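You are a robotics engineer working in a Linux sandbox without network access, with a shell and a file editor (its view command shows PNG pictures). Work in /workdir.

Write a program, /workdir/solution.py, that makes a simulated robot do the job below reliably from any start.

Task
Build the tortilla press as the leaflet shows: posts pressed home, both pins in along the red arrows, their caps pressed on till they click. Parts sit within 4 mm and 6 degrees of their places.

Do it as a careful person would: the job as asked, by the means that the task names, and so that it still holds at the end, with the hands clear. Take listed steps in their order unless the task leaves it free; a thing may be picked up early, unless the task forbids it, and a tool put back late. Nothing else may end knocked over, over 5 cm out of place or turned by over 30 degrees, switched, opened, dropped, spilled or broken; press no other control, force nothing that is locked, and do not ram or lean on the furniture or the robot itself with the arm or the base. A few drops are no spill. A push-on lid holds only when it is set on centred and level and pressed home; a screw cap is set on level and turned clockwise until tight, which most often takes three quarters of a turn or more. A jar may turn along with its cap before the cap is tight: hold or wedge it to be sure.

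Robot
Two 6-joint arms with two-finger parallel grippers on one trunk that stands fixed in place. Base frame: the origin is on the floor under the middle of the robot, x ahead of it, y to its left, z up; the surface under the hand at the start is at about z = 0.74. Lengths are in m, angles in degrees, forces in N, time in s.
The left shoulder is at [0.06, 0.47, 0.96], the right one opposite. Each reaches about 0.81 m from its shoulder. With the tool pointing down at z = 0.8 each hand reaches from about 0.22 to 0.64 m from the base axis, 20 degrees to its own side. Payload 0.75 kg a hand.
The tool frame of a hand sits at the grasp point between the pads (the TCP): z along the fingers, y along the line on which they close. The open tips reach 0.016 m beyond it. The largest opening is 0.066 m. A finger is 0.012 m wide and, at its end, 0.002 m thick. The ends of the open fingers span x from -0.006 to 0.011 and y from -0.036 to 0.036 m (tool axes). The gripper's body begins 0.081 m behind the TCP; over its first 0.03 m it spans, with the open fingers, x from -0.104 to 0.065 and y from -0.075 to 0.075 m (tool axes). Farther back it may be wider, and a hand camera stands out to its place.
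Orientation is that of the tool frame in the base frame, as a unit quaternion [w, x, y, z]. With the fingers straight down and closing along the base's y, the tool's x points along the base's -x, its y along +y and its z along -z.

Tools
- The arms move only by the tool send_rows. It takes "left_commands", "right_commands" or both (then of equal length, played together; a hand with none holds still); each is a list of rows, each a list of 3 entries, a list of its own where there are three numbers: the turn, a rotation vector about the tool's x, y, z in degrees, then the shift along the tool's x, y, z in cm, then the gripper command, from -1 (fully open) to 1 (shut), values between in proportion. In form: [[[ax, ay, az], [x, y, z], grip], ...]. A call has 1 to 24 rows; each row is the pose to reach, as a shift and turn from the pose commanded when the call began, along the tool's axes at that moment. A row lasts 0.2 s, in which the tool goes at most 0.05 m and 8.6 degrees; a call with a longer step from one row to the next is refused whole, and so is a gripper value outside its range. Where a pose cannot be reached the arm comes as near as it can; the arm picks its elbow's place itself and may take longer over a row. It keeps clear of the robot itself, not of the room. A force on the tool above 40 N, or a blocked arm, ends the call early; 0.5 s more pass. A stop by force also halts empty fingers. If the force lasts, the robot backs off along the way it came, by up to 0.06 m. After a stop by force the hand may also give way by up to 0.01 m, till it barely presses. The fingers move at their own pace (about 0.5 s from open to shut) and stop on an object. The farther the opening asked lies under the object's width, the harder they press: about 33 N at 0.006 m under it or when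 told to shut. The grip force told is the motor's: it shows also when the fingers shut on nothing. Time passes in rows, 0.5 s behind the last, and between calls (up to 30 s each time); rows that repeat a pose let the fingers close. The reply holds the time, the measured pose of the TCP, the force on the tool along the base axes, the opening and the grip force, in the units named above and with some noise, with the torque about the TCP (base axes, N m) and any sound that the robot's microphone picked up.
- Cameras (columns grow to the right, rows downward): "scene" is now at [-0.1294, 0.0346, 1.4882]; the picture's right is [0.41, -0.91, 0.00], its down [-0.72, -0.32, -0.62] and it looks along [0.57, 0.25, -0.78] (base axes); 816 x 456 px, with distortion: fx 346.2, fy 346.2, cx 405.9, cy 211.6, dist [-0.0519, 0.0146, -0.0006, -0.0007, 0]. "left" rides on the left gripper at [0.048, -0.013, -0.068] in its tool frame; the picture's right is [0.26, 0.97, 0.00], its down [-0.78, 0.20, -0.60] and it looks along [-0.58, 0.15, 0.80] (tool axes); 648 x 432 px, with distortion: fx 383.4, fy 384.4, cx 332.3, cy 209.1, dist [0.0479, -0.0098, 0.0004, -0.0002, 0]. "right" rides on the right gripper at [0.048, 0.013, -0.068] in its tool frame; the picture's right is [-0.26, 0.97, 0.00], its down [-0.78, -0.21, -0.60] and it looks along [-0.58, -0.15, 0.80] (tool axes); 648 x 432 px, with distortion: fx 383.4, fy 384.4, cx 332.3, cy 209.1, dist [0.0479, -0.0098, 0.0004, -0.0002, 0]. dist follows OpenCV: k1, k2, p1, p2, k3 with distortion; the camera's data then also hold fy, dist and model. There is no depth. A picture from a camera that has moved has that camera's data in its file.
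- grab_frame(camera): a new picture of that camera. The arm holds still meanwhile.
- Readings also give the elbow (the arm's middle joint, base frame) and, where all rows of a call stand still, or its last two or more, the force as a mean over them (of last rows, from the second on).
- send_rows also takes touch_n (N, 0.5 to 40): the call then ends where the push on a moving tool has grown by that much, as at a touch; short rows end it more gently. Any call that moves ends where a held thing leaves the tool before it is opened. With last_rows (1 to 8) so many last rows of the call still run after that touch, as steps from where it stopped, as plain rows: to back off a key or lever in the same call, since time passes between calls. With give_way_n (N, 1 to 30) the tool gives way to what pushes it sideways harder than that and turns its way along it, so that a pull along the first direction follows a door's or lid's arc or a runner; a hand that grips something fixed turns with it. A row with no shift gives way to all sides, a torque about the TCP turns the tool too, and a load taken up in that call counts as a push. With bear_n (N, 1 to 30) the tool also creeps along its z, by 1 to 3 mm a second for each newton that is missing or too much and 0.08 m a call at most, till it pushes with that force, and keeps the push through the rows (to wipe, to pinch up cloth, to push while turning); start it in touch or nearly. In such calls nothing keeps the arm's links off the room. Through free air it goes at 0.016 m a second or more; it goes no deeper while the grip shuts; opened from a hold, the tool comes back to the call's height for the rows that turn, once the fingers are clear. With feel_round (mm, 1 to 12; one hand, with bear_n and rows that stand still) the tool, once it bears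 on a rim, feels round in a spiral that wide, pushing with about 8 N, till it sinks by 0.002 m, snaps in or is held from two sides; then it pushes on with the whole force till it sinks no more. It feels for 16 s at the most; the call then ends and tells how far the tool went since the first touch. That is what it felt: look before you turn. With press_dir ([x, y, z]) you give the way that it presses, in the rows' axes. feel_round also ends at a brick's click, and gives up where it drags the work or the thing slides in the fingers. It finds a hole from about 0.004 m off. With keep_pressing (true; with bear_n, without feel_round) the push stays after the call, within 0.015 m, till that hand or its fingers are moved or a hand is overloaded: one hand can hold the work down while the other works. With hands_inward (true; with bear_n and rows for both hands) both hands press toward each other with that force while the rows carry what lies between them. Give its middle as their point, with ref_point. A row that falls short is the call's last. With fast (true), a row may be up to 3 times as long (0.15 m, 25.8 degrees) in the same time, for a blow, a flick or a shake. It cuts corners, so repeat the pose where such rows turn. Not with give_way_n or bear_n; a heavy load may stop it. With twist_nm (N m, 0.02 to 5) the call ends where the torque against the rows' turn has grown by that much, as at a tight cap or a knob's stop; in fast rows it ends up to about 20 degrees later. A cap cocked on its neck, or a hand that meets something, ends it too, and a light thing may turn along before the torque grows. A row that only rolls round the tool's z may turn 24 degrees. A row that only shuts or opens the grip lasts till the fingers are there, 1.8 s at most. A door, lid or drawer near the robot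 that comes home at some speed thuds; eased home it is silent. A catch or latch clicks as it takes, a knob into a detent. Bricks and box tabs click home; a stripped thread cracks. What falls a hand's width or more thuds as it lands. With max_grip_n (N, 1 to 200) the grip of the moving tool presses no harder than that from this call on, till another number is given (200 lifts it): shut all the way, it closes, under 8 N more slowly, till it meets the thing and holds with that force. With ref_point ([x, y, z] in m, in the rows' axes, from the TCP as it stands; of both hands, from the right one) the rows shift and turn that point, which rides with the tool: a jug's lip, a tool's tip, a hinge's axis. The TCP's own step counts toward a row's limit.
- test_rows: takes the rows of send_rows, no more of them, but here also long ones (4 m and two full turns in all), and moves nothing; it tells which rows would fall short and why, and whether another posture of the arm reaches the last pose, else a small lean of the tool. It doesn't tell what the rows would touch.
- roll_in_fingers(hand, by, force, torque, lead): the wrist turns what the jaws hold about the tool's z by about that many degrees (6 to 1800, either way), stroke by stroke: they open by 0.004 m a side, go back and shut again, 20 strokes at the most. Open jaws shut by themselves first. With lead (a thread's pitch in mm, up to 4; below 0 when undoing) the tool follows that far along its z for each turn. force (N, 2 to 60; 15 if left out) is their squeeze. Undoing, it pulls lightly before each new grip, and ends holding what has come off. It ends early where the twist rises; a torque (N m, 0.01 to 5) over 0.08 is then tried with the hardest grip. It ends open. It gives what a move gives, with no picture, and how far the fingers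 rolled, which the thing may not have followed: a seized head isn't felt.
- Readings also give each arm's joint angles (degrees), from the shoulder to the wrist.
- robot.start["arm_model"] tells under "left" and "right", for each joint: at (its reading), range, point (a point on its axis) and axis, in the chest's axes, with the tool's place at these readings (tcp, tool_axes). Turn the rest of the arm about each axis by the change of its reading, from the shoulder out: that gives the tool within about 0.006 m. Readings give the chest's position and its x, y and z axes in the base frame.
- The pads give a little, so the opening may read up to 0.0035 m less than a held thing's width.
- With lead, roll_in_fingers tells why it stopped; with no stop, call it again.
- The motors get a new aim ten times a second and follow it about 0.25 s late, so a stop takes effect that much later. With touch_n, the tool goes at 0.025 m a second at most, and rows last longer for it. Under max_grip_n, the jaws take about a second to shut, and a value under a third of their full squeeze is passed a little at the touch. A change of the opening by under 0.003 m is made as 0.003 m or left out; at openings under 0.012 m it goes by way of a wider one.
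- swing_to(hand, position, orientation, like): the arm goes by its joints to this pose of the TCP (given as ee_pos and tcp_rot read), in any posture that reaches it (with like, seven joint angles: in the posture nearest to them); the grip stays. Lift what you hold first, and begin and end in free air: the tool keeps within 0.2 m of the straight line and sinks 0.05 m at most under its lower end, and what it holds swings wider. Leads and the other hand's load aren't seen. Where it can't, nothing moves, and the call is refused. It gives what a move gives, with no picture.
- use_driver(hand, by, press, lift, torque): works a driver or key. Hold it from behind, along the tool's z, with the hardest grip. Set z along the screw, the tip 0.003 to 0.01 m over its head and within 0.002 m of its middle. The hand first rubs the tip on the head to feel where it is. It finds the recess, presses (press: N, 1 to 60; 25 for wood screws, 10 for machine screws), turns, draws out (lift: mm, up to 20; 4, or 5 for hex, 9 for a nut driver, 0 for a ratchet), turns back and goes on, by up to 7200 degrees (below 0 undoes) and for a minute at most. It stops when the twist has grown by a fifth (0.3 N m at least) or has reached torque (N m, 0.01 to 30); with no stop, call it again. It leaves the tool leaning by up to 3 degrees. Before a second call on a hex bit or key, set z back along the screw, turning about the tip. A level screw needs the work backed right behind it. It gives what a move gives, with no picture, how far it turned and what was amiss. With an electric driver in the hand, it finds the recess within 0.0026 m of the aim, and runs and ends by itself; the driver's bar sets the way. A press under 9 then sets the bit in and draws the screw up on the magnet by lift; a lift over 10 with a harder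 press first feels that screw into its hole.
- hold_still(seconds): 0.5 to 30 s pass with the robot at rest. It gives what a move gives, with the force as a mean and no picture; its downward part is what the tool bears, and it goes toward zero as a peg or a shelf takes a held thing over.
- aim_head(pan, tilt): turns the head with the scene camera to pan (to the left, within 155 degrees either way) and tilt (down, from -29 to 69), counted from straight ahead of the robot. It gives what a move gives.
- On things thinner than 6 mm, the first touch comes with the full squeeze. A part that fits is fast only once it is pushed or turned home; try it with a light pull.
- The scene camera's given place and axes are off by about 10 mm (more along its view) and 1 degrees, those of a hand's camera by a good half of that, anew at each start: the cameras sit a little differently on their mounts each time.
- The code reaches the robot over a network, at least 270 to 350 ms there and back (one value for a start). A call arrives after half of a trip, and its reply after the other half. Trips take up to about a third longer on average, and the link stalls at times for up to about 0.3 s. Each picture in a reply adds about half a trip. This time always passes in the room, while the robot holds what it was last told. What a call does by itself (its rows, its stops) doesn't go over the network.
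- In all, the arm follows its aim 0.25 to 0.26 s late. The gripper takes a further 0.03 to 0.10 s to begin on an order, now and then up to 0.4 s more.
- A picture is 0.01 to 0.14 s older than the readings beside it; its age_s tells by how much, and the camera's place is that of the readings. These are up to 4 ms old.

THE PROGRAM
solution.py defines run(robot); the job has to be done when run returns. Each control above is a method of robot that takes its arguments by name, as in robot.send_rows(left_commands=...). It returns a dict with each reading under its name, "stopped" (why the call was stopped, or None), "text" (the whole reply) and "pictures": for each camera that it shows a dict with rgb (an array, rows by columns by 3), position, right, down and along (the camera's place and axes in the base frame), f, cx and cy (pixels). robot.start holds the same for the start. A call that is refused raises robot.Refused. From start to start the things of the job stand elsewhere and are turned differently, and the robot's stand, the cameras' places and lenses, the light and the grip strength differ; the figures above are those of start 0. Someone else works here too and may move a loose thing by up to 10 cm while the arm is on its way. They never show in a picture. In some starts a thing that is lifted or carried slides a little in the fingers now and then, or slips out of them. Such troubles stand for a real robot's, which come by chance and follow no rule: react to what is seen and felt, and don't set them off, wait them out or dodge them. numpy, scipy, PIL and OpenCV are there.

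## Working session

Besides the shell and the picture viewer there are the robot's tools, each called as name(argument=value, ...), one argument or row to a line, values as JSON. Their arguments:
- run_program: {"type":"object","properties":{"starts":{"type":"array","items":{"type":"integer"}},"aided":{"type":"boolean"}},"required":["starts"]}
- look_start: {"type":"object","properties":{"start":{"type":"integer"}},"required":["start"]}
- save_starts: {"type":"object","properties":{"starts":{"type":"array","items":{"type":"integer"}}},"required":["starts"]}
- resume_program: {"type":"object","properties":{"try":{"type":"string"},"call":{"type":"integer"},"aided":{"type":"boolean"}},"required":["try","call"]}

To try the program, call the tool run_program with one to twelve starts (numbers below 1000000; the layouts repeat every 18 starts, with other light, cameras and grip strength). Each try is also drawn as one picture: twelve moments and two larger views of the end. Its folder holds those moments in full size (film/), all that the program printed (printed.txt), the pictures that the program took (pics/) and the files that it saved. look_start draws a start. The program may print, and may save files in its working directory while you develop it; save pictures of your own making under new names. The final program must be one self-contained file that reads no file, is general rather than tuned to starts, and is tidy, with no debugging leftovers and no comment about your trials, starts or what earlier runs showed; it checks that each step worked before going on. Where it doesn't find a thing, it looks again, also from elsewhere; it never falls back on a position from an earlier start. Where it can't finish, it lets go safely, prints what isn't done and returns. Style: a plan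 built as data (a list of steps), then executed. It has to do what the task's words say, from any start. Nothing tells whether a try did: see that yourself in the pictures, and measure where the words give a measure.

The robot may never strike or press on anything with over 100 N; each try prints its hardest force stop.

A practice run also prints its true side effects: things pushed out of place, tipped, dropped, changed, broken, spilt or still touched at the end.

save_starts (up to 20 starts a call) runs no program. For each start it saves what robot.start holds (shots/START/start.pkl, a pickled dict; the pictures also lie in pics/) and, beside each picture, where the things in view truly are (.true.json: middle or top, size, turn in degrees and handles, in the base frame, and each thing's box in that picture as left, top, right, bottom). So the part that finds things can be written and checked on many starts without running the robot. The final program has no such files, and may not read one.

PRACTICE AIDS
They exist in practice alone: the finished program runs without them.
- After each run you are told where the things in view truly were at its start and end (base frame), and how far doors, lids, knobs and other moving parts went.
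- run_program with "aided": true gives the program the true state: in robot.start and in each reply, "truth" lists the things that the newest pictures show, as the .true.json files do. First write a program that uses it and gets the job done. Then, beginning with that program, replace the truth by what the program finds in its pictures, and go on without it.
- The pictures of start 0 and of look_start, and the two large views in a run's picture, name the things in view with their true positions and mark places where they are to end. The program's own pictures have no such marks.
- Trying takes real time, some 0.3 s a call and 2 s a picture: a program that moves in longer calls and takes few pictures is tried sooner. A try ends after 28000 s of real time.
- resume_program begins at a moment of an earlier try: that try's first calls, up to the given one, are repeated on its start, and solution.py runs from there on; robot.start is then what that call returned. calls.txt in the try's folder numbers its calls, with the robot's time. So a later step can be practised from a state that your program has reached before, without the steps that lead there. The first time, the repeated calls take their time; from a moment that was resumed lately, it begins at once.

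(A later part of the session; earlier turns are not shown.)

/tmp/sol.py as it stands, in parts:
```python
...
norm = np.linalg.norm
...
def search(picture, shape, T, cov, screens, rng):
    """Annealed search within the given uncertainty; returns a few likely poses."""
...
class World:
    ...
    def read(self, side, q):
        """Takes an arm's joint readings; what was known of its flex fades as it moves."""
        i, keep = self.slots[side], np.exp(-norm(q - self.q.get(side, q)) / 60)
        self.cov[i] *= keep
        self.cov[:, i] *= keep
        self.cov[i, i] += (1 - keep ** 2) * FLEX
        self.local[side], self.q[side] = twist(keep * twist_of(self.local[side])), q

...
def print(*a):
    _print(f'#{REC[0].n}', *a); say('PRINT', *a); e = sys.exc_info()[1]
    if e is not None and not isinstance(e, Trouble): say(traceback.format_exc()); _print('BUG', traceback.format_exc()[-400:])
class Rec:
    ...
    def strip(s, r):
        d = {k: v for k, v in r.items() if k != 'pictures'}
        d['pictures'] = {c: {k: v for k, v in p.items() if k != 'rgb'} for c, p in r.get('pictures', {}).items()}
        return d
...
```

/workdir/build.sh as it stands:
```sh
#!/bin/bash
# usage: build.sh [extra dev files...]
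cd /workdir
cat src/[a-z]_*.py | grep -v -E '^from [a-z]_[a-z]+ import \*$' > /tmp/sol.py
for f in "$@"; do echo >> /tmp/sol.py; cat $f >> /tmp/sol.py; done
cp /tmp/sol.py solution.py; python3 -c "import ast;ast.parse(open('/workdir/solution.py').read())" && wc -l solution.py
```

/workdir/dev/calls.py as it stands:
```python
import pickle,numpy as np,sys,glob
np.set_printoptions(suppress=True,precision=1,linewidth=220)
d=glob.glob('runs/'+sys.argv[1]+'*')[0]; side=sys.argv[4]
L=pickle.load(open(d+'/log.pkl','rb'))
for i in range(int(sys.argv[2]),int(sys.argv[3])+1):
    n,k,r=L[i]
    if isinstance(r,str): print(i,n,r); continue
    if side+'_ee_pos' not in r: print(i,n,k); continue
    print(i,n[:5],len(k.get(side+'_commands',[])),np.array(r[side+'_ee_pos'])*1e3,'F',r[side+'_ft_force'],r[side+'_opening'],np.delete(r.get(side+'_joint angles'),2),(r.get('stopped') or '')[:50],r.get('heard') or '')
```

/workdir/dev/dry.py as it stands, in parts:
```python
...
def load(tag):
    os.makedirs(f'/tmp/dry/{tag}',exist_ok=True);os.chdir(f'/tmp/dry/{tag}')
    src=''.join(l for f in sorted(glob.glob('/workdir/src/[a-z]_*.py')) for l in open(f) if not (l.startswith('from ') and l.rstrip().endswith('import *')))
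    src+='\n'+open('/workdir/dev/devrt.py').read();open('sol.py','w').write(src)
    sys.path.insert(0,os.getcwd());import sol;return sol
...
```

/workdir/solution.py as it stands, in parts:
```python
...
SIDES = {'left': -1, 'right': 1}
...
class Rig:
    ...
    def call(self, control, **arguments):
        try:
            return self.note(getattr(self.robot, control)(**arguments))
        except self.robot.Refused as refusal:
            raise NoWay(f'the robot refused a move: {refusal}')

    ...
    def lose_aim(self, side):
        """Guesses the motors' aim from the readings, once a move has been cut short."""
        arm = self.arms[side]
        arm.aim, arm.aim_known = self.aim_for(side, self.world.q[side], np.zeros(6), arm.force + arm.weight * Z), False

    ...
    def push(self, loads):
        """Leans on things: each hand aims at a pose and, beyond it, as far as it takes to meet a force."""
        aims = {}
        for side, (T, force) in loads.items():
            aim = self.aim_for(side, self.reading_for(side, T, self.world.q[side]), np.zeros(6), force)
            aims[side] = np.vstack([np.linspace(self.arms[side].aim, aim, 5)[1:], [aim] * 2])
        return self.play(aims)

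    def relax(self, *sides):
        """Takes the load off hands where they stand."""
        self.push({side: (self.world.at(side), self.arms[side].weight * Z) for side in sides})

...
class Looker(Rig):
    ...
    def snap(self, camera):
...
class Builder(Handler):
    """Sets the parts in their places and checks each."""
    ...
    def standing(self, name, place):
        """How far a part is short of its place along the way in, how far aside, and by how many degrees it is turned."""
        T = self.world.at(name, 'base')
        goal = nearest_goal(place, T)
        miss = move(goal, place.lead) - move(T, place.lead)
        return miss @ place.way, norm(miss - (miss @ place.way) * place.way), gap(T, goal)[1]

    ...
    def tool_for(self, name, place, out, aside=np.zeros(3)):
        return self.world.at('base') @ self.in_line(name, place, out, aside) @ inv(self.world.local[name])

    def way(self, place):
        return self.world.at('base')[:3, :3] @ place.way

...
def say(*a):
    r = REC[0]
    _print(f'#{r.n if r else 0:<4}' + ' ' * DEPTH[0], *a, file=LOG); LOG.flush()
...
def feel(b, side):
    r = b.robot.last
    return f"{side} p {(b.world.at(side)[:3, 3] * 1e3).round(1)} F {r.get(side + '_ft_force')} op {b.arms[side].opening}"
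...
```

```bash
cd /workdir; cat dev/lg; W=190 dev/lg 013_start76 455 646 'camera|scene |left [a-z]|right [a-z]|route|settle|picks|placings' | head -170
```

```text
#!/bin/bash
# usage: lg run from to [grep -v pattern]
d=$(ls -d /workdir/runs/$1* | head -1)
awk -F'[# ]' -v a=$2 -v b=$3 '$2>=a && $2<=b' $d/log.txt | grep -v -E "${4:-scene .*(True|unseen)|unseen|< route|< picks|> confirm|> back_off|take_view True|^#[0-9]+ +(left|right) +(base|short post|tall post|plate|lever)[ 12]*: True.* su [0-9] }" | sed -E 's/ +/ /g; s/\[ /[/g; s/ \]/]/g' | cut -c1-${W:-170}
#459 left base: True seen 114 sh 0.97 su 0 [-0. -0.1 0. -0. -0. -0.] err [0. -3.5 -0.1]
#459 left plate: True seen 206 sh 0.95 su 1 [-0.3 -0.1 -0. 0.1 -0.2 -0.2] err [0.2 -3. -0.1]
#459 left short post 1: True seen 115 sh 0.92 su 4 [-0.2 -0. 0.9 0.1 -0.2 -0.] err [0.2 -4.5 -0.3]
#459 left short post 2: unseen
#459 left cap 2: unseen
#459 < inspect out 18.9 aside 1.6 deg 0.5 [18.9 -0.3 1.5 0. 0.5 -0.2] 
#464 left base: True seen 124 sh 0.96 su 0 [0. -0. 0.2 -0.2 -0. 0.] err [0. -3.5 -0.1]
#464 left plate: True seen 205 sh 0.90 su 1 [-0.2 -0. 0. -0.1 -0.2 -0.1] err [0.1 -3.1 -0.2]
#464 left short post 1: True seen 100 sh 0.99 su 0 [0. 0.1 0.1 0.1 -0.1 -0.] err [0.2 -4.7 -0.3]
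#464 left short post 2: unseen
#464 left cap 2: unseen
#464 < inspect out 3.9 aside 0.6 deg 0.1 [3.9 -0.6 -0.1 -0. -0.1 -0.] 
#465 FORCED weak press
#467 PRINT plate cap: the cap did not click
#467 > recover
#468 > back_off left 0.0306
#472 > back_off right 0.031
#475 > begin cap[41. 112. 65.] (right)
#475 > take_stock
#478 > regrip cap 2 cap[41. 112. 65.] (right) 1
#487 < take_view True cpu 1.3
#487 > regrip pin 2 pin[-39. 112. 65.] (left) True
#492 left base: unseen
#492 left pin 2: unseen
#494 left base: True seen 59 sh 0.94 su 1 [0.1 0.1 -0.2 0. -0.2 0.1] err [-0.2 -3.5 -0.1]
#494 left pin 2: True seen 73 sh 0.76 su 0 [-0.9 -0.1 -0.9 -0. -0.5 -0.] err [-0.1 -3.7 0.3]
#506 PRINT plate cap: the cap did not click
#506 > recover
#507 > back_off left 0.01
#511 > back_off right 0.01
#514 > begin cap[41. 112. 65.] (right)
#514 > take_stock
#517 > regrip cap 2 cap[41. 112. 65.] (right) 0
#526 < take_view True cpu 1.4
#526 > regrip pin 2 pin[-39. 112. 65.] (left) False
#529 left base: unseen
#529 left pin 2: unseen
#531 left base: True seen 70 sh 0.98 su 0 [0.1 -0.2 0.1 -0. -0.1 0.] err [0.1 -3.5 -0.1]
#531 left pin 2: True seen 56 sh 0.85 su 3 [3.7 0.1 -0.1 0. -0.3 -0.1] err [0. -6.5 0.3]
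#533 > back_off left 0.038
#536 PRINT plate cap: the fingers did not close squarely on the pin
#536 > recover
#537 > back_off right 0.0306
#540 > begin cap[41. 112. 65.] (right)
#540 > take_stock
#543 > regrip cap 2 cap[41. 112. 65.] (right) 1
#552 < take_view True cpu 1.3
#552 > regrip pin 2 pin[-39. 112. 65.] (left) True
#556 left base: unseen
#556 left pin 2: unseen
#558 left base: True seen 52 sh 0.97 su 0 [0.1 -0.2 -0.2 0.1 -0.2 0.] err [0. -3.4 -0.1]
#558 left pin 2: True seen 69 sh 0.78 su 2 [-1.7 0.3 -0.8 -0. 0.1 -0.1] err [-0.1 -5.3 0.5]
#570 PRINT plate cap: the cap did not click
#570 > recover
#571 > back_off left 0.01
#575 > back_off right 0.01
#578 > begin cap[41. 112. 65.] (right)
#578 > take_stock
#581 > regrip cap 2 cap[41. 112. 65.] (right) 0
#590 < take_view True cpu 1.2
#590 > regrip pin 2 pin[-39. 112. 65.] (left) False
#594 left base: unseen
#594 left pin 2: unseen
#596 left base: True seen 29 sh 1.00 su 0 [0.4 0.4 0.2 -0.1 -0. -0.2] err [0. -2.7 -0.1]
#596 left pin 2: True seen 57 sh 0.89 su 3 [2.8 -1.2 -1.6 0. -0.4 0.4] err [2.6 -6.8 -0.4]
#610 PRINT plate cap: the cap did not click
#610 > recover
#611 > back_off left 0.0306
#615 > back_off right 0.031
#618 > begin cap[41. 112. 65.] (right)
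#618 > take_stock
#621 > regrip cap 2 cap[41. 112. 65.] (right) 1
#624 PRINT plate cap: the cap is not where it was
#624 > recover
#624 > begin cap[41. 112. 65.] (right)
#624 > take_stock
#626 > take_stock
#627 > seek cap 2
#630 > centre_base 0.4737
#630 < best_slide 1.38 
#630 < best_slide 1.38 
#630 > slide_base [..] right G[-31. -112. 97. 178. 0. -23.] [60. 22. 92. 11. 54. -42.]
#630 > stand_aside left
#639 > back_off right 0.042
#643 > take_stock
#645 < best_slide 0.5948 
#645 < best_slide 0.5948 
#645 > offer (cap 1 cap 2) cap[41. 112. 65.] (right)
#645 > bring (cap 1 cap 2) cap[41. 112. 65.] (right)
#645 PRINT plate cap: the place for the cap is out of reach
#645 > recover
#645 > empty_hand left
#645 > empty_hand right
#645 PRINT Not done: plate cap, lever, lever pin, lever cap, look the press over
#645 END 1209.1 cpu=121
```

```bash
cd /workdir; grep -E '^#(46[0-9]|49[0-9]|50[0-9]|56[0-9]|570|59[0-9]|60[0-9]|610) ' runs/013_start76/log.txt | grep -E 'push|advance|hold|TEXT|STOP|inspect|FORCED' | sed -E 's/ +/ /g' | cut -c1-230; python3 dev/calls.py 013_start76 494 507 right | cut -c1-200
```

```text
#462 < advance (0.005 0.5) met -0.0 out 4.3 aside 0.4 deg 0.2 [ 4.3 0. -0.4 0. 0.1 -0.1] right p [508.6 -95.2 818.4] F [-1.5, 0.0, -2.3] op 0.021 
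#464 < inspect out 3.9 aside 0.6 deg 0.1 [ 3.9 -0.6 -0.1 -0. -0.1 -0. ] 
#465 < advance (0.002) met 3.0 out 3.2 aside 0.2 deg 0.1 [ 3.2 -0. -0.2 0. -0.1 -0.1] right p [508.4 -94.1 818.6] F [-2.4, -3.3, -2.0] op 0.021 
#465 FORCED weak press
#466 < push [ 0.321 -2.983 -0.006] right p [508.4 -93.7 819.1] F [-2.5, -2.6, -2.7] op 0.021 | [-0.321 2.983 0.006] left p [496. 22. 812.3] F [-1.4, 4.8, 0.2] op 0.0206 
#467 < push [0. 0. 0.] right p [508.6 -93.2 819.5] F [-1.8, -0.7, -2.1] op 0.021 | [0. 0. 0.] left p [496.1 22.1 812.5] F [0.7, 0.6, 0.3] op 0.0206 
#468 < push [0. 0. 0.] left p [496.1 22.1 812.5] F [-0.6, 0.1, 0.3] op 0.0206 
#496 < hold left p [494.4 35.2 812.8] F [-0.6, -0.3, -0.2] op 0.0 off [-0.2 -0. -0.1 -0. 0.1 -0. ] 
#497 < advance (0 2) met 2.7 out 0.6 aside 0.6 deg 0.3 [-0.6 0.1 -0.4 -0. 0. -0.3] left p [494.9 35. 813. ] F [1.9, 2.9, -2.6] op 0.0 
#498 < advance (0.002) met 0.0 out 1.6 aside 1.1 deg 0.2 [ 1.6 1. 0.5 -0. -0.1 -0.2] right p [ 509.7 -113.3 811.9] F [-1.0, -0.2, -2.0] op 0.0 
#499 < push [ 1. -8. -0.] right p [ 509.3 -112.3 812.4] F [2.5, -7.0, -0.9] op 0.0 | [-1. 8. 0.] left p [494.8 35.1 813.1] F [1.3, 7.8, -1.8] op 0.0 
#500 < push [ 2. -14. -0.] right p [ 509.4 -111.5 812.8] F [1.2, -15.8, 1.3] op 0.0 | [-2. 14. 0.] left p [494.9 35. 813.1] F [-0.8, 16.0, -0.9] op 0.0 
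#501 < push [ 2. -20. -0.] right p [ 509.5 -111.3 813.5] F [-0.1, -24.2, 1.1] op 0.0 | [-2. 20. 0.] left p [494.9 35.1 813. ] F [1.1, 22.2, -1.3] op 0.0 
#502 < push [ 3. -26. -0.] right p [ 509.8 -111.2 813.9] F [-3.0, -26.6, 0.0] op 0.0 | [-3. 26. 0.] left p [494.8 35.1 813.1] F [-0.5, 28.5, -2.8] op 0.0 
#503 < push [ 3. -32. -0.] right p [ 510.1 -110.7 814.2] F [1.3, -27.9, -1.9] op 0.0 | [-3. 32. 0.] left p [494.8 35.2 813.3] F [-2.1, 31.2, -1.8] op 0.0 
#504 STOPPED stopped in row 6 (right hand): the arm was blocked (hand on something outside); the commanded pose is now the measured one
#504 < push [ 4. -38. -0.] right p [ 510.7 -112.1 814.2] F [-0.5, -2.1, 0.5] op 0.0 | [-4. 38. 0.] left p [495.9 35.7 814. ] F [-0.7, 1.4, -0.3] op 0.0 
#505 STOPPED stopped in row 6 (right hand): the arm was blocked (hand on something outside); the commanded pose is now the measured one
#505 < push [ 5. -44. -0.] right p [ 510.5 -112.1 814. ] F [-0.6, -1.0, 0.5] op 0.0 | [-5. 44. 0.] left p [495.6 35.5 814.2] F [-0.9, 0.9, -0.4] op 0.0 
#506 < push [0. 0. 0.] right p [ 510.7 -112.2 814.1] F [-1.7, -0.2, 0.9] op 0.0 | [0. 0. 0.] left p [495.6 35.9 814.1] F [1.6, -0.9, -0.3] op 0.0 
#507 < push [0. 0. 0.] left p [495.4 35.9 814. ] F [2.4, -1.0, 0.4] op 0.0 
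#560 < hold left p [496.9 35.3 814.4] F [2.5, -0.4, -2.3] op 0.0 off [ 0.7 0. 0.8 0. 0.3 -0. ] 
#561 < advance (0 2) met 0.0 out -0.5 aside 1.9 deg 0.1 [ 0.5 1.4 0.9 0. -0.1 0.1] left p [495.8 34.9 815.3] F [2.3, 2.0, -2.1] op 0.0 
#562 < advance (0.002) met 0.0 out 2.1 aside 0.3 deg 0.2 [ 2.1 0.3 0.1 0. -0.2 -0. ] right p [ 507.2 -112.3 815.9] F [0.7, -0.6, -0.7] op 0.0 
#563 < push [ 1. -8. -0.] right p [ 506.6 -111.7 815.8] F [-2.7, -9.7, 0.5] op 0.0 | [-1. 8. 0.] left p [495.7 34.8 815.6] F [-1.6, 9.2, -0.7] op 0.0 
#564 < push [ 2. -14. -0.] right p [ 506.7 -110.9 816.4] F [1.4, -16.8, 0.3] op 0.0 | [-2. 14. 0.] left p [495.9 34.8 815.8] F [-1.6, 18.4, 0.0] op 0.0 
#565 < push [ 2. -20. -0.] right p [ 506.5 -110.7 816.6] F [0.1, -22.0, 0.6] op 0.0 | [-2. 20. 0.] left p [496.1 34.8 815.7] F [-1.8, 25.5, 0.8] op 0.0 
#566 < push [ 3. -26. -0.] right p [ 506.9 -110.4 818.3] F [3.3, -25.3, 0.2] op 0.0 | [-3. 26. 0.] left p [495.9 34.8 815.8] F [-4.7, 28.6, -0.2] op 0.0 
#567 < push [ 4. -32. -0.] right p [ 507.6 -110.4 819.3] F [0.7, -28.3, 0.7] op 0.0 | [-4. 32. 0.] left p [496.1 34.9 816.1] F [-3.7, 31.8, -1.4] op 0.0 
#568 STOPPED stopped in row 6 (right hand): the arm was blocked (hand on something outside); the commanded pose is now the measured one
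#568 < push [ 4. -38. -0.] right p [ 508.3 -111.5 819.9] F [-2.0, -2.5, 0.3] op 0.0 | [-4. 38. 0.] left p [496.5 35.4 815.9] F [-1.4, 1.0, 0.9] op 0.0 
#569 STOPPED stopped in row 6 (right hand): the arm was blocked (hand on something outside); the commanded pose is now the measured one
#569 < push [ 5. -44. -0.] right p [ 508.6 -111.1 820.9] F [-2.2, -1.3, 1.1] op 0.0 | [-5. 44. 0.] left p [497. 35.6 815.9] F [-0.9, 1.4, 0.7] op 0.0 
#570 < push [0. 0. 0.] right p [ 508.4 -110.4 821.1] F [1.9, 0.3, -0.1] op 0.0 | [0. 0. 0.] left p [497. 35.7 815.8] F [-1.2, 0.5, -0.9] op 0.0 
#600 < hold left p [495.7 19.2 812.5] F [-1.8, 1.7, 0.0] op 0.0206 off [-1.7 -0. 0.8 -0. -0.1 0. ] 
#601 < advance (0 2) met -0.0 out -0.7 aside 1.6 deg 0.2 [ 0.7 1.1 -0.7 -0. 0. 0.2] left p [495.2 19.7 812.5] F [2.6, -1.5, -1.8] op 0.0206 
#602 < advance (0.002) met -0.0 out 0.8 aside 1.0 deg 0.1 [0.8 0.5 0.8 0. 0.1 0. ] right p [508.8 -94.4 817.5] F [3.9, 1.4, -1.2] op 0.021 
#603 < push [ 1. -8. -0.] right p [508.7 -93.9 817.5] F [3.5, -6.8, -2.2] op 0.021 | [-1. 8. 0.] left p [494.8 19.4 812.6] F [1.1, 8.1, -0.9] op 0.0206 
#604 < push [ 1. -14. -0.] right p [508.7 -93.8 817.6] F [6.0, -14.6, -2.0] op 0.021 | [-1. 14. 0.] left p [494.8 19.4 812.6] F [1.1, 15.5, -2.0] op 0.0206 
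#605 < push [ 2. -20. -0.] right p [508.7 -93.6 817.7] F [7.4, -19.5, -1.8] op 0.021 | [-2. 20. 0.] left p [494.8 19.6 812.6] F [-0.1, 21.1, -1.7] op 0.0206 
#606 < push [ 3. -26. -0.] right p [508.7 -93.6 817.7] F [6.7, -23.3, -1.2] op 0.021 | [-3. 26. 0.] left p [494.7 19.5 812.7] F [-0.1, 25.3, -2.5] op 0.0206 
#607 < push [ 3. -32. -0.] right p [508.9 -93.6 818. ] F [0.3, -29.3, -1.8] op 0.021 | [-3. 32. 0.] left p [494.8 19.3 812.9] F [-2.6, 29.2, -3.8] op 0.0206 
#608 STOPPED stopped in row 6 (right hand): the arm was blocked; the commanded pose is now the measured one
#608 < push [ 4. -38. -0.] right p [509. -94.3 818.4] F [-0.8, 0.2, -1.4] op 0.021 | [-4. 38. 0.] left p [494.8 18.9 812.9] F [1.4, 0.3, -0.3] op 0.0206 
#609 STOPPED stopped in row 6 (right hand): the arm was blocked; the commanded pose is now the measured one
#609 < push [ 5. -44. -0.] right p [509. -94. 818.3] F [0.4, 1.4, -3.5] op 0.021 | [-5. 44. 0.] left p [495. 18.8 812.8] F [-1.0, 0.8, -0.3] op 0.0206 
#610 < push [0. 0. 0.] right p [508.6 -94.1 817.7] F [3.6, 1.1, 0.7] op 0.021 | [0. 0. 0.] left p [495.1 19.1 812.6] F [1.3, -1.7, -0.8] op 0.0206 
494 grab_frame {'camera': 'left'}
495 send_ 0 [ 511.7 -110.6  812.6] F [-0.1, -0.1, -0.3] 0.0 [  19.6   56.7   77.7   89.    69.1 -132. ]  
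496 send_ 0 [ 511.7 -110.6  812.7] F [-0.3, 0.8, -0.8] 0.0 [  19.6   56.7   77.7   89.    69.1 -132. ]  
497 send_ 0 [ 511.7 -110.6  812.8] F [0.0, -0.3, -0.5] 0.0 [  19.6   56.7   77.7   89.    69.1 -132. ]  
498 send_ 4 [ 510.9 -110.3  810.4] F [-1.0, -0.2, -2.0] 0.0 [  19.7   57.    77.7   89.    69.1 -132.4]  
499 send_ 6 [ 510.5 -109.3  810.9] F [2.5, -7.0, -0.9] 0.0 [  19.8   56.9   77.7   89.    69.1 -132.1]  
500 send_ 6 [ 510.6 -108.5  811.3] F [1.2, -15.8, 1.3] 0.0 [  19.9   56.9   77.6   89.2   69.1 -132.3]  
501 send_ 6 [ 510.7 -108.3  812. ] F [-0.1, -24.2, 1.1] 0.0 [  19.9   56.9   77.6   89.2   69.1 -132.1]  
502 send_ 6 [ 511.  -108.2  812.4] F [-3.0, -26.6, 0.0] 0.0 [  19.9   56.9   77.5   89.2   69.1 -132.1]  
503 send_ 6 [ 511.3 -107.7  812.7] F [1.3, -27.9, -1.9] 0.0 [  19.9   56.9   77.4   89.1   69.1 -132.1]  
504 send_ 6 [ 511.9 -109.1  812.7] F [-0.5, -2.1, 0.5] 0.0 [  19.8   56.9   77.4   89.1   69.1 -132.5] stopped in row 6 (right hand): the arm was blocked 
505 send_ 6 [ 511.7 -109.1  812.5] F [-0.6, -1.0, 0.5] 0.0 [  19.8   56.9   77.5   89.1   69.1 -132.7] stopped in row 6 (right hand): the arm was blocked 
506 send_ 6 [ 511.9 -109.2  812.6] F [-1.7, -0.2, 0.9] 0.0 [  19.8   56.9   77.5   89.1   69.1 -132.7]  
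507 send_ 0 [ 511.9 -109.2  812.7] F [-1.4, -0.3, 0.8] 0.0 [  19.8   56.9   77.4   89.1   69.1 -132.7]  
```

```bash
cd /workdir; ls runs/013_start76/v04[6-9]* runs/013_start76/v05* runs/013_start76/v06* | xargs -n1 basename | tr '\n' ' '; cat dev/calls.py dev/mont.py
```

```text
v0464.jpg v0478.jpg v0483.jpg v0494.jpg v0517.jpg v0520.jpg v0522.jpg v0531.jpg v0543.jpg v0546.jpg v0548.jpg v0558.jpg v0581.jpg v0584.jpg v0586.jpg v0596.jpg v0621.jpg v0624.jpg v0626.jpg v0627.jpg v0630.jpg v0633.jpg v0635.jpg v0643.jpg v0645.jpg import pickle,numpy as np,sys,glob
np.set_printoptions(suppress=True,precision=1,linewidth=220)
d=glob.glob('runs/'+sys.argv[1]+'*')[0]; side=sys.argv[4]
L=pickle.load(open(d+'/log.pkl','rb'))
for i in range(int(sys.argv[2]),int(sys.argv[3])+1):
    n,k,r=L[i]
    if isinstance(r,str): print(i,n,r); continue
    if side+'_ee_pos' not in r: print(i,n,k); continue
    print(i,n[:5],len(k.get(side+'_commands',[])),np.array(r[side+'_ee_pos'])*1e3,'F',r[side+'_ft_force'],r[side+'_opening'],np.delete(r.get(side+'_joint angles'),2),(r.get('stopped') or '')[:50],r.get('heard') or '')
import cv2,sys,numpy as np,os
def mont(fs,out,cols=2,scale=1,rot=True):
    ims=[]
    for f in fs:
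        im=cv2.imread(f) if isinstance(f,str) else f
        if rot and isinstance(f,str) and "scene" not in f and not f.endswith("jpg"): im=cv2.rotate(im,cv2.ROTATE_180)
        im=cv2.resize(im,None,fx=scale,fy=scale,interpolation=cv2.INTER_AREA if scale<1 else cv2.INTER_CUBIC)
        if isinstance(f,str): cv2.putText(im,os.path.basename(f)[:-4],(3,14),0,.5,(0,255,255),1)
        ims.append(im)
    H=max(i.shape[0] for i in ims);W=max(i.shape[1] for i in ims)
    ims=[np.pad(i,((0,H-i.shape[0]),(0,W-i.shape[1]),(0,0))) for i in ims]
    while len(ims)%cols: ims.append(ims[0]*0)
    cv2.imwrite(out,np.vstack([np.hstack(ims[i:i+cols]) for i in range(0,len(ims),cols)]))
if __name__=='__main__':
    mont([f for f in sys.argv[4:] if __import__("os").path.exists(f)],sys.argv[1],int(sys.argv[2]),float(sys.argv[3]))
```

```bash
cd /workdir; cat dev/presses.py; cat > dev/blk.py <<'E'
import pickle,glob,sys,re,numpy as np
for d in sorted(sum((glob.glob(f'/workdir/runs/{b}_start*') for b in sys.argv[1:]),[])):
    L=open(d+'/log.txt').read().split('\n');label='';seq=[];out=[]
    for l in L:
        if '========' in l: label=l.split('========')[1].split(' t=')[0].strip()
        if 'cap' not in label: continue
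        if 'STOPPED' in l: seq.append('B' if 'blocked' in l else 'F')
        if 'TEXT heard' in l and 'snap' in l: seq.append('SNAP')
        if '< push' in l and '|' in l:
            F=[np.linalg.norm(eval(x)) for x in re.findall(r'F (\[[^\]]*\])',l)];op=re.findall(r'op ([\d.]+)',l)
            if '< push [0. 0. 0.]' in l or '< push [ 0.' in l and max(F)<6:
                if seq: print(d[-12:],label,'tips' if float(op[0])<.005 else 'grip',' '.join(seq))
                seq=[]
            else: seq.append(f'{F[0]:.0f}/{F[1]:.0f}')
E
python3 dev/blk.py 013 012
```

```text
import re,glob,sys,numpy as np
for d in sorted(sum([glob.glob(f'runs/{a}*') for a in sys.argv[1:]],[])):
    out=[];step=0;run=[];snap=False
    for l in open(d+'/log.txt'):
        m=re.search(r'======== (\d+)',l)
        if m: step=int(m[1])
        if 'heard: snap' in l: snap=True
        if '< push' in l:
            H=[[np.array(x.replace(',',' ').split(),float) for x in h] for h in re.findall(r'\[([^\]]*)\] (?:left|right) p \[([^\]]*)\] F \[([^\]]*)\]',l)]
            f=np.linalg.norm(H[0][0])
            if f>6: run.append((f,H,snap)); snap=False
            elif run:
                k=next((i for i,r in enumerate(run) if r[2]),None); u=run[0][1][0][0]/run[0][0]; j=len(run)-1 if k is None else k
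                trav=[abs((run[j][1][h][1]-run[0][1][h][1])@u) for h in range(len(run[0][1]))]
                out.append(f"{'c' if step>6 else 'p'}{run[j][0]:.0f}{'!' if k is None else ''}/{run[j][1][0][2]@u:.0f}/"+'+'.join(f'{t:.0f}' for t in trav)); run=[]
    print(d[-2:],' '.join(out))
/012_start48 8 plate cap grip 10/9 SNAP 18/16 24/24
/012_start48 11 lever cap grip 7/11 SNAP 15/19 25/22
/012_start50 8 plate cap grip 13/8 16/15 22/23 27/25 SNAP 27/28 31/30
/012_start50 11 lever cap grip 10/13 15/18 SNAP 23/25 29/28
/012_start51 8 plate cap grip 7/12 15/20 SNAP 22/26 31/32
/012_start51 11 lever cap grip 9/8 17/15 24/22 SNAP 25/27 29/31
/012_start52 8 plate cap grip 8/9 17/15 SNAP 23/23 26/29
/012_start52 11 lever cap grip 8/7 17/14 SNAP 22/23 27/26
/012_start53 8 plate cap grip 8/10 16/16 SNAP 23/21 27/26
/012_start53 11 lever cap grip 7/9 16/15 SNAP 23/24 26/24
/012_start54 8 plate cap grip 7/11 17/21 SNAP 26/28 32/37
/012_start54 11 lever cap grip 10/11 20/18 27/23 26/24 28/29 33/32
/012_start54 11 lever cap grip 10/10 20/18 24/27 29/28 SNAP 29/30 32/33
/012_start55 8 plate cap grip 6/11 15/18 SNAP 25/24 26/26
/012_start55 11 lever cap grip 5/11 SNAP 10/19 22/22
/012_start57 8 plate cap grip 3/9 16/21 25/27 SNAP 28/28 32/35
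/012_start57 11 lever cap grip 9/8 16/18 SNAP 22/25 30/29
/012_start58 8 plate cap grip 7/10 17/19 SNAP 22/23 26/24
/012_start58 11 lever cap grip 10/9 13/16 20/23 26/26 SNAP 32/29 F 3/1
/012_start60 8 plate cap grip 10/9 19/19 SNAP 22/22 29/25
/012_start60 11 lever cap grip 10/8 16/17 23/25 SNAP 29/26 37/31
/012_start65 8 plate cap grip 10/9 18/14 SNAP 21/21 29/27
/012_start65 11 lever cap grip 7/7 17/15 22/22 28/27 SNAP 32/29 F 5/2
/013_start56 8 plate cap grip 5/4
/013_start56 8 plate cap tips 7/12 15/19 25/22 25/27 33/28 B 3/4 B 2/5
/013_start56 8 plate cap grip 7/10 15/15 21/20 26/24 27/28 B 3/2 B 2/4
/013_start56 8 plate cap tips 3/9 5/13 F 0/2 F 3/3 F 2/4 B 3/5 B 2/2
/013_start56 8 plate cap grip 8/8 SNAP 15/15
/013_start70 8 plate cap grip 5/5
/013_start70 8 plate cap tips 8/13 17/21 SNAP 23/29
/013_start70 11 lever cap grip 6/6
/013_start70 11 lever cap tips 7/11 17/17 SNAP 26/26
/013_start71 8 plate cap grip 5/6
/013_start71 8 plate cap tips 9/10 15/17 25/26 28/29 31/33 B 2/3 B 2/3
/013_start71 8 plate cap tips 9/10 15/16 SNAP 24/25
/013_start71 11 lever cap grip 4/4
/013_start71 11 lever cap tips 9/9 17/16 26/26 37/35 F 5/4 F SNAP 9/19
/013_start72 8 plate cap grip 8/7
/013_start72 8 plate cap tips 10/8 SNAP 15/16
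/013_start72 11 lever cap grip 3/6
/013_start72 11 lever cap tips 8/9 15/17 23/27 29/30 30/33 34/36 B 1/2
/013_start72 11 lever cap grip 8/9 16/17 22/23 SNAP 25/26
/013_start75 8 plate cap grip 2/5
/013_start75 8 plate cap tips 7/7 SNAP 19/20
/013_start75 11 lever cap grip 6/5
/013_start75 11 lever cap tips 9/10 18/18 21/27 SNAP 26/31
/013_start76 8 plate cap tips 7/8 16/16 24/22 27/29 28/31 B 2/2 B 1/1
/013_start76 8 plate cap tips 10/9 17/18 22/26 26/29 28/32 B 3/2 B 3/2
/013_start76 8 plate cap grip 8/8 16/16 21/21 24/25 29/30 B 2/1 B 4/1
/013_start78 8 plate cap grip 8/4
/013_start78 8 plate cap tips 8/10 SNAP 17/17
/013_start78 11 lever cap grip 5/3
/013_start78 11 lever cap tips 7/9 15/19 26/27 33/32 F 3/4 F 3/3 F 3/4
/013_start78 11 lever cap grip 10/12 13/17 SNAP 21/22
/013_start80 8 plate cap grip 3/7
/013_start80 8 plate cap tips 8/9 17/19 20/21 23/27 26/32 B 3/2 B SNAP 1/3
/013_start80 11 lever cap grip 7/5
/013_start80 11 lever cap tips 6/7 12/15 SNAP 25/25
```

```bash
cd /workdir; cat > dev/capgap.py <<'E'
import pickle,glob,sys,numpy as np
np.set_printoptions(suppress=True,precision=1,linewidth=220)
d=glob.glob('/workdir/runs/'+sys.argv[1]+'*')[0];L=pickle.load(open(d+'/log.pkl','rb'));kind=sys.argv[4]
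last={}
for i in range(0,int(sys.argv[3])+1):
    n,k,r=L[i]
    if isinstance(r,str): continue
    if r.get('heard') and i>=int(sys.argv[2]): print(i,'heard',r['heard'])
    t=r.get('truth')
    if not t or n!='grab_frame' or i<int(sys.argv[2]): continue
    ps=[np.array(x['centre']) for x in t if kind+' post' in x['name']];b=[x for x in t if 'base' in x['name']]
    if not b: continue
    b=b[0];y=np.radians(b['yaw']);R=np.array([[np.cos(y),np.sin(y),0],[-np.sin(y),np.cos(y),0],[0,0,1]]);o=np.array(b['centre'])
    ref=np.array([0,.112,.048]) if kind=='short' else np.array([0,-.112,.070])
    out=[]
    for x in t:
        p=R@(np.array(x['centre'])-o)-ref
        if ('pin' in x['name'] or 'cap' in x['name']) and 'rest' not in x['name'] and np.linalg.norm(p)<.1: out.append(f"{x['name'][-3:]} {p*1e3} yaw {(x['yaw']-b['yaw']+90)%180-90:.0f}")
    print(i,k['camera'],*out)
E
python3 dev/capgap.py 013_start76 450 630 short; echo; python3 dev/capgap.py 013_start56 520 720 short
```

```text
452 left pin [ 1.6 -0.4 -1. ] yaw -90 cap [70.1 -0.7  1. ] yaw 83
454 left pin [ 1.6 -0.4 -1. ] yaw -90 cap [70.1 -0.7  1. ] yaw 83
458 right pin [ 1.6 -0.4  0. ] yaw -89 cap [70.1 -0.7  1. ] yaw 83
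459 left pin [ 1.6 -0.4  0. ] yaw -89 cap [70.1 -0.7  1. ] yaw 83
463 right pin [ 1.6 -0.4  0. ] yaw -89 cap [55.  -0.9  0. ] yaw 78
464 left pin [ 1.6 -0.4  0. ] yaw -89 cap [55.9 -1.   0. ] yaw 78
478 scene pin [ 1.6 -0.4 -1. ] yaw -90 cap [54.  -0.7 -1. ] yaw -90
481 right pin [ 1.6 -0.4 -1. ] yaw -90 cap [54.  -0.7 -1. ] yaw -90
483 right pin [ 1.6 -0.4 -1. ] yaw -90 cap [54.  -0.7 -1. ] yaw -90
492 left pin [ 1.6 -0.4 -1. ] yaw -90 cap [54.  -0.7 -1. ] yaw -90
494 left pin [ 1.6 -0.4 -1. ] yaw -90 cap [54.  -0.7 -1. ] yaw -90
517 scene pin [ 0.7  0.7 -1. ] yaw -90 cap [52.1  0.5 -1. ] yaw 79
520 right pin [ 0.7  0.7 -1. ] yaw -90 cap [52.1  0.5 -1. ] yaw 79
522 right pin [ 0.7  0.7 -1. ] yaw -90 cap [52.1  0.5 -1. ] yaw 79
529 left pin [0.7 0.7 0. ] yaw 89 cap [53.  -0.6  0. ] yaw 89
531 left pin [0.7 0.7 0. ] yaw 88 cap [53.1  0.4  0. ] yaw 89
543 scene pin [ 0.7  0.7 -1. ] yaw -90 cap [52.1  0.5 -1. ] yaw 89
546 right pin [ 0.7  0.7 -1. ] yaw -90 cap [52.1  0.5 -1. ] yaw 89
548 right pin [ 0.7  0.7 -1. ] yaw -90 cap [52.1  0.5 -1. ] yaw 89
556 left pin [ 0.7  0.7 -1. ] yaw -90 cap [52.1  0.5 -1. ] yaw 89
558 left pin [ 0.7  0.7 -1. ] yaw -90 cap [52.1  0.5 -1. ] yaw 89
581 scene pin [-0.4 -0.1 -1. ] yaw 89 cap [51.  -0.4 -1. ] yaw 89
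584 right pin [-0.4 -0.1 -1. ] yaw 89 cap [51.  -0.4 -1. ] yaw 89
586 right pin [-0.4 -0.1 -1. ] yaw 89 cap [51.  -0.4 -1. ] yaw 89
594 left pin [-0.4 -0.1  0. ] yaw 88 cap [51.  -0.4  1. ] yaw -90
596 left pin [-0.4 -0.1  0. ] yaw 88 cap [51.  -0.4  1. ] yaw -90
621 scene pin [-2.3 -0.1 -1. ] yaw -90 cap [ 64.2   0.9 -21. ] yaw -16
624 right pin [-2.3 -0.1 -1. ] yaw -90 cap [ 64.2   0.9 -21. ] yaw -16
626 scene pin [-2.3 -0.1 -1. ] yaw -90 cap [ 64.2   0.9 -21. ] yaw -16
627 scene pin [-2.3 -0.1 -1. ] yaw -90 cap [ 64.2   0.9 -21. ] yaw -16
630 right pin [-2.3 -0.1 -1. ] yaw -90 cap [ 64.2   0.9 -21. ] yaw -16

523 right pin [ 1.8 -0.2  0. ] yaw 89 cap [69.1  0.8  1. ] yaw 81
524 left pin [ 1.8 -0.2  0. ] yaw 89 cap [69.1  0.8  1. ] yaw 81
529 right pin [1.6 0.8 0. ] yaw 89 cap [52.8  0.4 -1. ] yaw 80
530 left pin [1.6 0.8 0. ] yaw 89 cap [52.8  0.4 -1. ] yaw 80
544 scene pin [ 0.6  0.6 -1. ] yaw -90 cap [52.8  0.4 -1. ] yaw -89
547 right pin [ 0.6  0.6 -1. ] yaw -90 cap [52.8  0.4 -1. ] yaw -89
549 right pin [ 0.6  0.6 -1. ] yaw -90 cap [52.8  0.4 -1. ] yaw -89
558 left pin [ 0.6  0.6 -1. ] yaw -90 cap [52.8  0.4 -1. ] yaw -89
560 left pin [ 0.6  0.6 -1. ] yaw -90 cap [52.8  0.4 -1. ] yaw -89
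585 scene pin [-1.4  0.2 -1. ] yaw -90 cap [49.8 -0.2 -1. ] yaw -90
588 right pin [-1.4  0.2 -1. ] yaw -90 cap [49.8 -0.2 -1. ] yaw -90
590 right pin [-1.4  0.2 -1. ] yaw -90 cap [49.8 -0.2 -1. ] yaw -90
599 left pin [-2.3 -0.   0. ] yaw -86 cap [48.4  1.6  1. ] yaw -89
601 left pin [-2.3 -0.   0. ] yaw -85 cap [48.4  1.6  1. ] yaw -89
624 scene pin [-6.5 -0.2 -1. ] yaw 89 cap [ 75.3   3.5 -21. ] yaw -14
627 right pin [-6.5 -0.2 -1. ] yaw 89 cap [ 75.3   3.5 -21. ] yaw -14
629 right pin [-6.5 -0.2 -1. ] yaw 89 cap [ 75.3   3.5 -21. ] yaw -14
638 left pin [-6.5 -0.2 -1. ] yaw 89 cap [ 75.3   3.5 -21. ] yaw -14
640 left pin [-6.5 -0.2 -1. ] yaw 89 cap [ 75.3   3.5 -21. ] yaw -14
665 scene pin [-0.4 -0.4 -1. ] yaw -90 cap [ 72.9   4.4 -21. ] yaw -14
668 left pin [-0.4 -0.4 -1. ] yaw -90 cap [ 72.9   4.4 -21. ] yaw -14
670 left pin [-0.4 -0.4 -1. ] yaw -90 cap [ 72.9   4.4 -21. ] yaw -14
680 left pin [ 0.9 -1.  -1. ] yaw -90 cap [ 74.    2.5 -21. ] yaw -14
682 scene pin [ 0.9 -1.  -1. ] yaw -90 cap [ 74.    2.5 -21. ] yaw -14
687 right pin [ 0.9 -1.  -1. ] yaw -90 cap [ 74.    2.5 -21. ] yaw -14
689 right pin [ 0.9 -1.  -1. ] yaw -90 cap [ 74.    2.5 -21. ] yaw -14
694 right pin [ 0.9 -1.  -1. ] yaw -90 cap [ 74.    2.5 -21. ] yaw -14
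697 right pin [ 0.9 -1.  -1. ] yaw -90 cap [ 74.    2.5 -21. ] yaw -14 cap [86.1  3.1 35. ] yaw 85
701 left pin [ 0.9 -1.  -1. ] yaw -90 cap [ 73.1   3.5 -21. ] yaw -14 cap [71.   0.6  0. ] yaw 81
703 left pin [ 0.9 -1.  -1. ] yaw -90 cap [ 73.1   3.5 -21. ] yaw -14 cap [71.   0.6  1. ] yaw 81
704 right pin [ 0.9 -1.  -1. ] yaw -90 cap [ 73.1   3.5 -21. ] yaw -14 cap [71.   0.6  1. ] yaw 81
713 left pin [ 0.9 -1.  -1. ] yaw -90 cap [ 73.    2.5 -21. ] yaw -14 cap [70.   0.6  1. ] yaw 75
715 left pin [ 0.9 -1.  -1. ] yaw -90 cap [ 73.    2.5 -21. ] yaw -14 cap [70.   0.6  1. ] yaw 75
720 right pin [ 0.9  0.  -1. ] yaw 89 cap [ 73.    2.5 -21. ] yaw -14 cap [70.   0.6  1. ] yaw 76
```

```bash
cd /workdir; cat > /tmp/t.py <<'E'
import pickle,numpy as np
np.set_printoptions(suppress=True,precision=1,linewidth=220)
for run,a,b in (('013_start76',498,506),('013_start76',602,610),('013_start72',716,724)):
    L=pickle.load(open(f'/workdir/runs/{run}/log.pkl','rb'));acc={s:np.zeros(6) for s in('left','right')}
    for i in range(a,b):
        n,k,r=L[i];o=[]
        for s in acc:
            rows=k.get(s+'_commands')
            if rows: acc[s]+=np.r_[rows[-1][0],rows[-1][1]];o.append(f"{s} n{len(rows)} turn {np.linalg.norm(acc[s][:3]):.1f} shift {np.linalg.norm(acc[s][3:]):.1f} F {np.linalg.norm(r[s+'_ft_force']):.0f}")
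        print(i,*o,r['time'],r['stopped'])
        if r['stopped']: acc={s:np.zeros(6) for s in('left','right')}
print(L[722][2]['text'])
E
python3 /tmp/t.py; cat dev/resume.py; ls runs/013_start76/state* runs/013_start56/state*
```

```text
498 right n4 turn 0.3 shift 0.2 F 2 920.2 None
499 left n6 turn 1.1 shift 1.1 F 8 right n6 turn 1.7 shift 1.7 F 7 922.2 None
500 left n6 turn 2.2 shift 2.1 F 16 right n6 turn 2.8 shift 3.0 F 16 924.3 None
501 left n6 turn 3.3 shift 3.3 F 22 right n6 turn 4.1 shift 4.3 F 24 926.4 None
502 left n6 turn 4.4 shift 4.3 F 29 right n6 turn 5.2 shift 5.5 F 27 928.4 None
503 left n6 turn 5.4 shift 5.5 F 31 right n6 turn 6.5 shift 6.8 F 28 930.5 None
504 left n6 turn 6.5 shift 6.6 F 2 right n6 turn 7.7 shift 8.1 F 2 932.5 stopped in row 6 (right hand): the arm was blocked (hand on something outside); the commanded pose is now the measured one
505 left n6 turn 7.6 shift 8.0 F 1 right n6 turn 8.3 shift 8.7 F 1 934.5 stopped in row 6 (right hand): the arm was blocked (hand on something outside); the commanded pose is now the measured one
602 right n4 turn 0.5 shift 0.1 F 4 1123.0 None
603 left n6 turn 1.2 shift 1.2 F 8 right n6 turn 1.8 shift 1.7 F 8 1125.0 None
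604 left n6 turn 2.5 shift 2.5 F 16 right n6 turn 3.0 shift 3.0 F 16 1127.1 None
605 left n6 turn 3.7 shift 3.7 F 21 right n6 turn 4.2 shift 4.4 F 21 1129.3 None
606 left n6 turn 4.9 shift 4.8 F 25 right n6 turn 5.4 shift 5.7 F 24 1131.3 None
607 left n6 turn 6.2 shift 6.1 F 30 right n6 turn 6.6 shift 7.0 F 29 1133.4 None
608 left n6 turn 7.4 shift 7.3 F 1 right n6 turn 7.9 shift 8.3 F 2 1135.4 stopped in row 6 (right hand): the arm was blocked; the commanded pose is now the measured one
609 left n6 turn 8.5 shift 8.5 F 1 right n6 turn 8.8 shift 9.7 F 4 1137.4 stopped in row 6 (right hand): the arm was blocked; the commanded pose is now the measured one
716 left n4 turn 0.3 shift 0.2 F 4 1334.4 None
717 left n6 turn 1.4 shift 1.3 F 8 right n6 turn 1.3 shift 1.2 F 9 1336.5 None
718 left n6 turn 2.5 shift 2.4 F 15 right n6 turn 2.5 shift 2.5 F 17 1338.5 None
719 left n6 turn 3.5 shift 3.3 F 23 right n6 turn 3.8 shift 3.8 F 27 1340.5 None
720 left n6 turn 4.5 shift 4.3 F 29 right n6 turn 5.1 shift 5.0 F 30 1342.7 None
721 left n6 turn 5.6 shift 5.3 F 30 right n6 turn 6.4 shift 6.3 F 33 1344.7 None
722 left n6 turn 6.7 shift 6.3 F 34 right n6 turn 7.6 shift 7.5 F 36 1346.8 None
723 left n6 turn 7.8 shift 7.3 F 1 right n6 turn 9.0 shift 8.8 F 2 1348.1 stopped in row 3 (right hand): the arm was blocked (hand on something outside); the commanded pose is now the measured one
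time: 1346.8
left_ee_pos: [0.4935, 0.1059, 0.8443]
left_tcp_rot: [0.476, 0.52, 0.585, -0.401]
left_ft_force: [-2.8, 33.5, -0.4]
left_mean force: [-4.03, 33.41, 0.02]
left_ft_torque: [0.21, 0.06, 0.01]
left_opening: 0.0
left_finger_force: 26.1
left_joint angles: [22.9, 45.8, 0.0, 96.4, 107.3, 60.8, -144.5]
left_elbow: [0.2962, 0.3701, 1.1267]
right_ee_pos: [0.4854, -0.0387, 0.8281]
right_tcp_rot: [-0.597, 0.717, -0.289, -0.213]
right_ft_force: [-3.3, -35.6, -1.9]
right_mean force: [-2.82, -35.39, -1.78]
right_ft_torque: [-0.18, 0.0, -0.2]
right_opening: 0.0
right_finger_force: 25.6
right_joint angles: [29.4, 53.8, 0.0, 83.8, -73.5, -60.4, -7.2]
right_elbow: [0.3009, -0.334, 1.089]
left joints allow a turn about the tool's z of: [30.0, -320.0]
right joints allow a turn about the tool's z of: [180.0, -160.0]
chest position: [0.0, -0.0, 0.9602]
chest axes: [[1.0, 0.0, 0.0001], [0.0, 1.0, 0.0], [-0.0001, 0.0, 1.0]]
head pan, tilt: [-0.1, 53.1]
# usage: resume.py run_dir index [stop]  -> builds solution.py to resume there
import sys,glob,pickle,zlib,base64,os
d,i=sys.argv[1],int(sys.argv[2]);d=glob.glob(f'/workdir/runs/{d}*')[0]
f=sorted(glob.glob(f'{d}/state{i:02d}_*.pkl'))[0];st=pickle.load(open(f,'rb'))
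blob=base64.b64encode(zlib.compress(pickle.dumps(dict(state=st,start=pickle.load(open(d+'/start.pkl','rb')))))).decode()
open('/tmp/resume_part.py','w').write(f'RESUME = "{blob}"\n'+(f'STOP_AT = {sys.argv[3]}\n' if len(sys.argv)>3 else ''))
os.system('/workdir/build.sh dev/devrt.py /tmp/resume_part.py');print(os.path.basename(d),'call',st[1],len(blob))
runs/013_start56/state00_0.pkl
runs/013_start56/state01_19.pkl
runs/013_start56/state02_56.pkl
runs/013_start56/state03_143.pkl
runs/013_start56/state04_214.pkl
runs/013_start56/state05_322.pkl
runs/013_start56/state06_374.pkl
runs/013_start56/state07_419.pkl
runs/013_start56/state08_487.pkl
runs/013_start56/state09_741.pkl
runs/013_start56/state10_782.pkl
runs/013_start56/state11_845.pkl
runs/013_start76/state00_0.pkl
runs/013_start76/state01_20.pkl
runs/013_start76/state02_51.pkl
runs/013_start76/state03_106.pkl
runs/013_start76/state04_192.pkl
runs/013_start76/state05_259.pkl
runs/013_start76/state06_305.pkl
runs/013_start76/state07_358.pkl
runs/013_start76/state08_419.pkl
```

```bash
cd /workdir; cat > /tmp/t.py <<'E'
import glob,re,numpy as np,collections
R=collections.defaultdict(list)
for d in sorted(glob.glob('/workdir/runs/01[0-3]_start*')):
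    step=0
    for l in open(d+'/log.txt'):
        m=re.search(r'======== (\d+)',l)
        if m: step=int(m[1])
        if '< push' in l:
            H=re.findall(r'\[([^\]]*)\] (left|right) p \[([^\]]*)\] F \[([^\]]*)\] op ([\d.]+)',l)
            for f,s,p,F,op in H:
                f,p,F=[np.array(x.replace(',',' ').split(),float) for x in (f,p,F)]
                n=np.linalg.norm(f)
                if n>6 and np.linalg.norm(F)>5: R[('post' if len(H)==1 else 'tips' if float(op)<.005 else 'grip','far' if p[0]>400 else 'near',int(round(n/2)*2))].append((F@f/n,np.linalg.norm(F-(F@f)*f/n/n)))
for k in sorted(R):
    a=np.array(R[k])
    if len(a)>2: print(k,len(a),a.mean(0).round(1),a.std(0).round(1))
E
python3 /tmp/t.py; grep -h TEXT runs/01[0-3]*/log.txt | sed -E 's/^#[0-9]+ +//; s/[0-9.]+/N/g' | sort | uniq -c | sort -rn | head -20
```

```text
('grip', 'far', 8) 52 [8.5 2.5] [1.9 1.7]
('grip', 'far', 14) 52 [16.6  2.8] [1.5 1.3]
('grip', 'far', 20) 50 [22.7  2.8] [1.8 1.7]
('grip', 'far', 26) 44 [26.3  3.3] [1.8 1.5]
('grip', 'far', 32) 16 [29.4  4. ] [1.9 1.7]
('grip', 'far', 38) 6 [31.4  4.3] [0.9 0.4]
('grip', 'near', 8) 41 [9.3 2.2] [2.4 1.4]
('grip', 'near', 14) 44 [16.5  2.3] [2.4 1. ]
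('grip', 'near', 20) 44 [23.2  2.3] [2.1 1.1]
('grip', 'near', 26) 35 [27.4  2.6] [4.7 1.2]
('grip', 'near', 32) 13 [29.6  4. ] [9.7 1.9]
('post', 'far', 8) 67 [6.4 4. ] [1.5 2.5]
('post', 'far', 14) 68 [11.7  4.5] [1.6 2.9]
('post', 'far', 20) 64 [17.2  6. ] [1.5 3.5]
('post', 'far', 26) 35 [23.   8.4] [1.8 4.4]
('post', 'far', 32) 12 [28.1  9. ] [2.  3.7]
('post', 'near', 8) 65 [6.6 2.5] [1.5 1.6]
('post', 'near', 14) 69 [11.5  4.1] [2.4 2.5]
('post', 'near', 20) 58 [17.  6.] [2.7 3.1]
('post', 'near', 26) 38 [21.5  8.9] [3.5 3. ]
('post', 'near', 32) 16 [24.5  9.8] [5.1 2.5]
('tips', 'far', 8) 21 [8.8 2. ] [1.2 1.1]
('tips', 'far', 14) 21 [16.5  2. ] [1.5 0.8]
('tips', 'far', 20) 18 [23.8  2.4] [2. 1.]
('tips', 'far', 26) 14 [27.3  3.1] [2. 2.]
('tips', 'far', 32) 12 [30.4  3. ] [2.2 1.6]
('tips', 'near', 8) 12 [8.1 1.8] [1.9 1. ]
('tips', 'near', 14) 12 [16.8  1.8] [2.5 0.6]
('tips', 'near', 20) 8 [25.7  1.2] [1.5 0.7]
('tips', 'near', 26) 4 [34.3  1.8] [1.7 1. ]
   1004 TEXT stops so far: N, the hardest at N N
    862 TEXT stops so far: N
    191 TEXT heard: snap
      7 TEXT right hand out of reach, approached as far as the arm can: row N (row N: the arm would meet the robot's body; short by N m and N degrees)
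      1 TEXT heard: thud
```

```bash
cd /workdir; cat > dev/x_press.py <<'E'
def both_feel(b):
    r = b.robot.last
    return ' | '.join(f"{feel(b, s)} mean {r.get(s + '_mean force')}" for s in SIDES) + f" t={r.get('time')} {r.get('heard')}"
_press = Builder.press
def press(self, *work):
    if len(work) < 2: return _press(self, *work)
    say('START', both_feel(self))
    for force in (8, 14, 20, 26, 32):
        self.push({side: (self.tool_for(name, place, self.standing(name, place)[0]), -force * self.way(place)) for side, name, place in work})
        if 'snap' in self.heard: break
    self.relax(*SIDES)
    if 'snap' not in self.heard:
        for force in (15, 22, 26, 30, 30):
            rows = {s + '_commands': [[[0, 0, 0], [0, 0, 0], self.arms[s].grip]] * 24 for s in SIDES}
            r = self.call('send_rows', **rows, bear_n=force, hands_inward=True)
            say('INWARD', force, both_feel(self)); say(r['text'].replace('\n', ' ; ')[-900:])
            self.call('hold_still', seconds=0.5); say('AFTER', both_feel(self))
            if 'snap' in self.heard: break
        for s in SIDES: self.lose_aim(s)
        self.relax(*SIDES)
    self.snap('scene')
    raise SystemExit
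Builder.press = press
E
python3 dev/resume.py 013_start76 8 && cat dev/x_press.py >> solution.py
```

```text
2734 solution.py
013_start76 call 419 2229100
```

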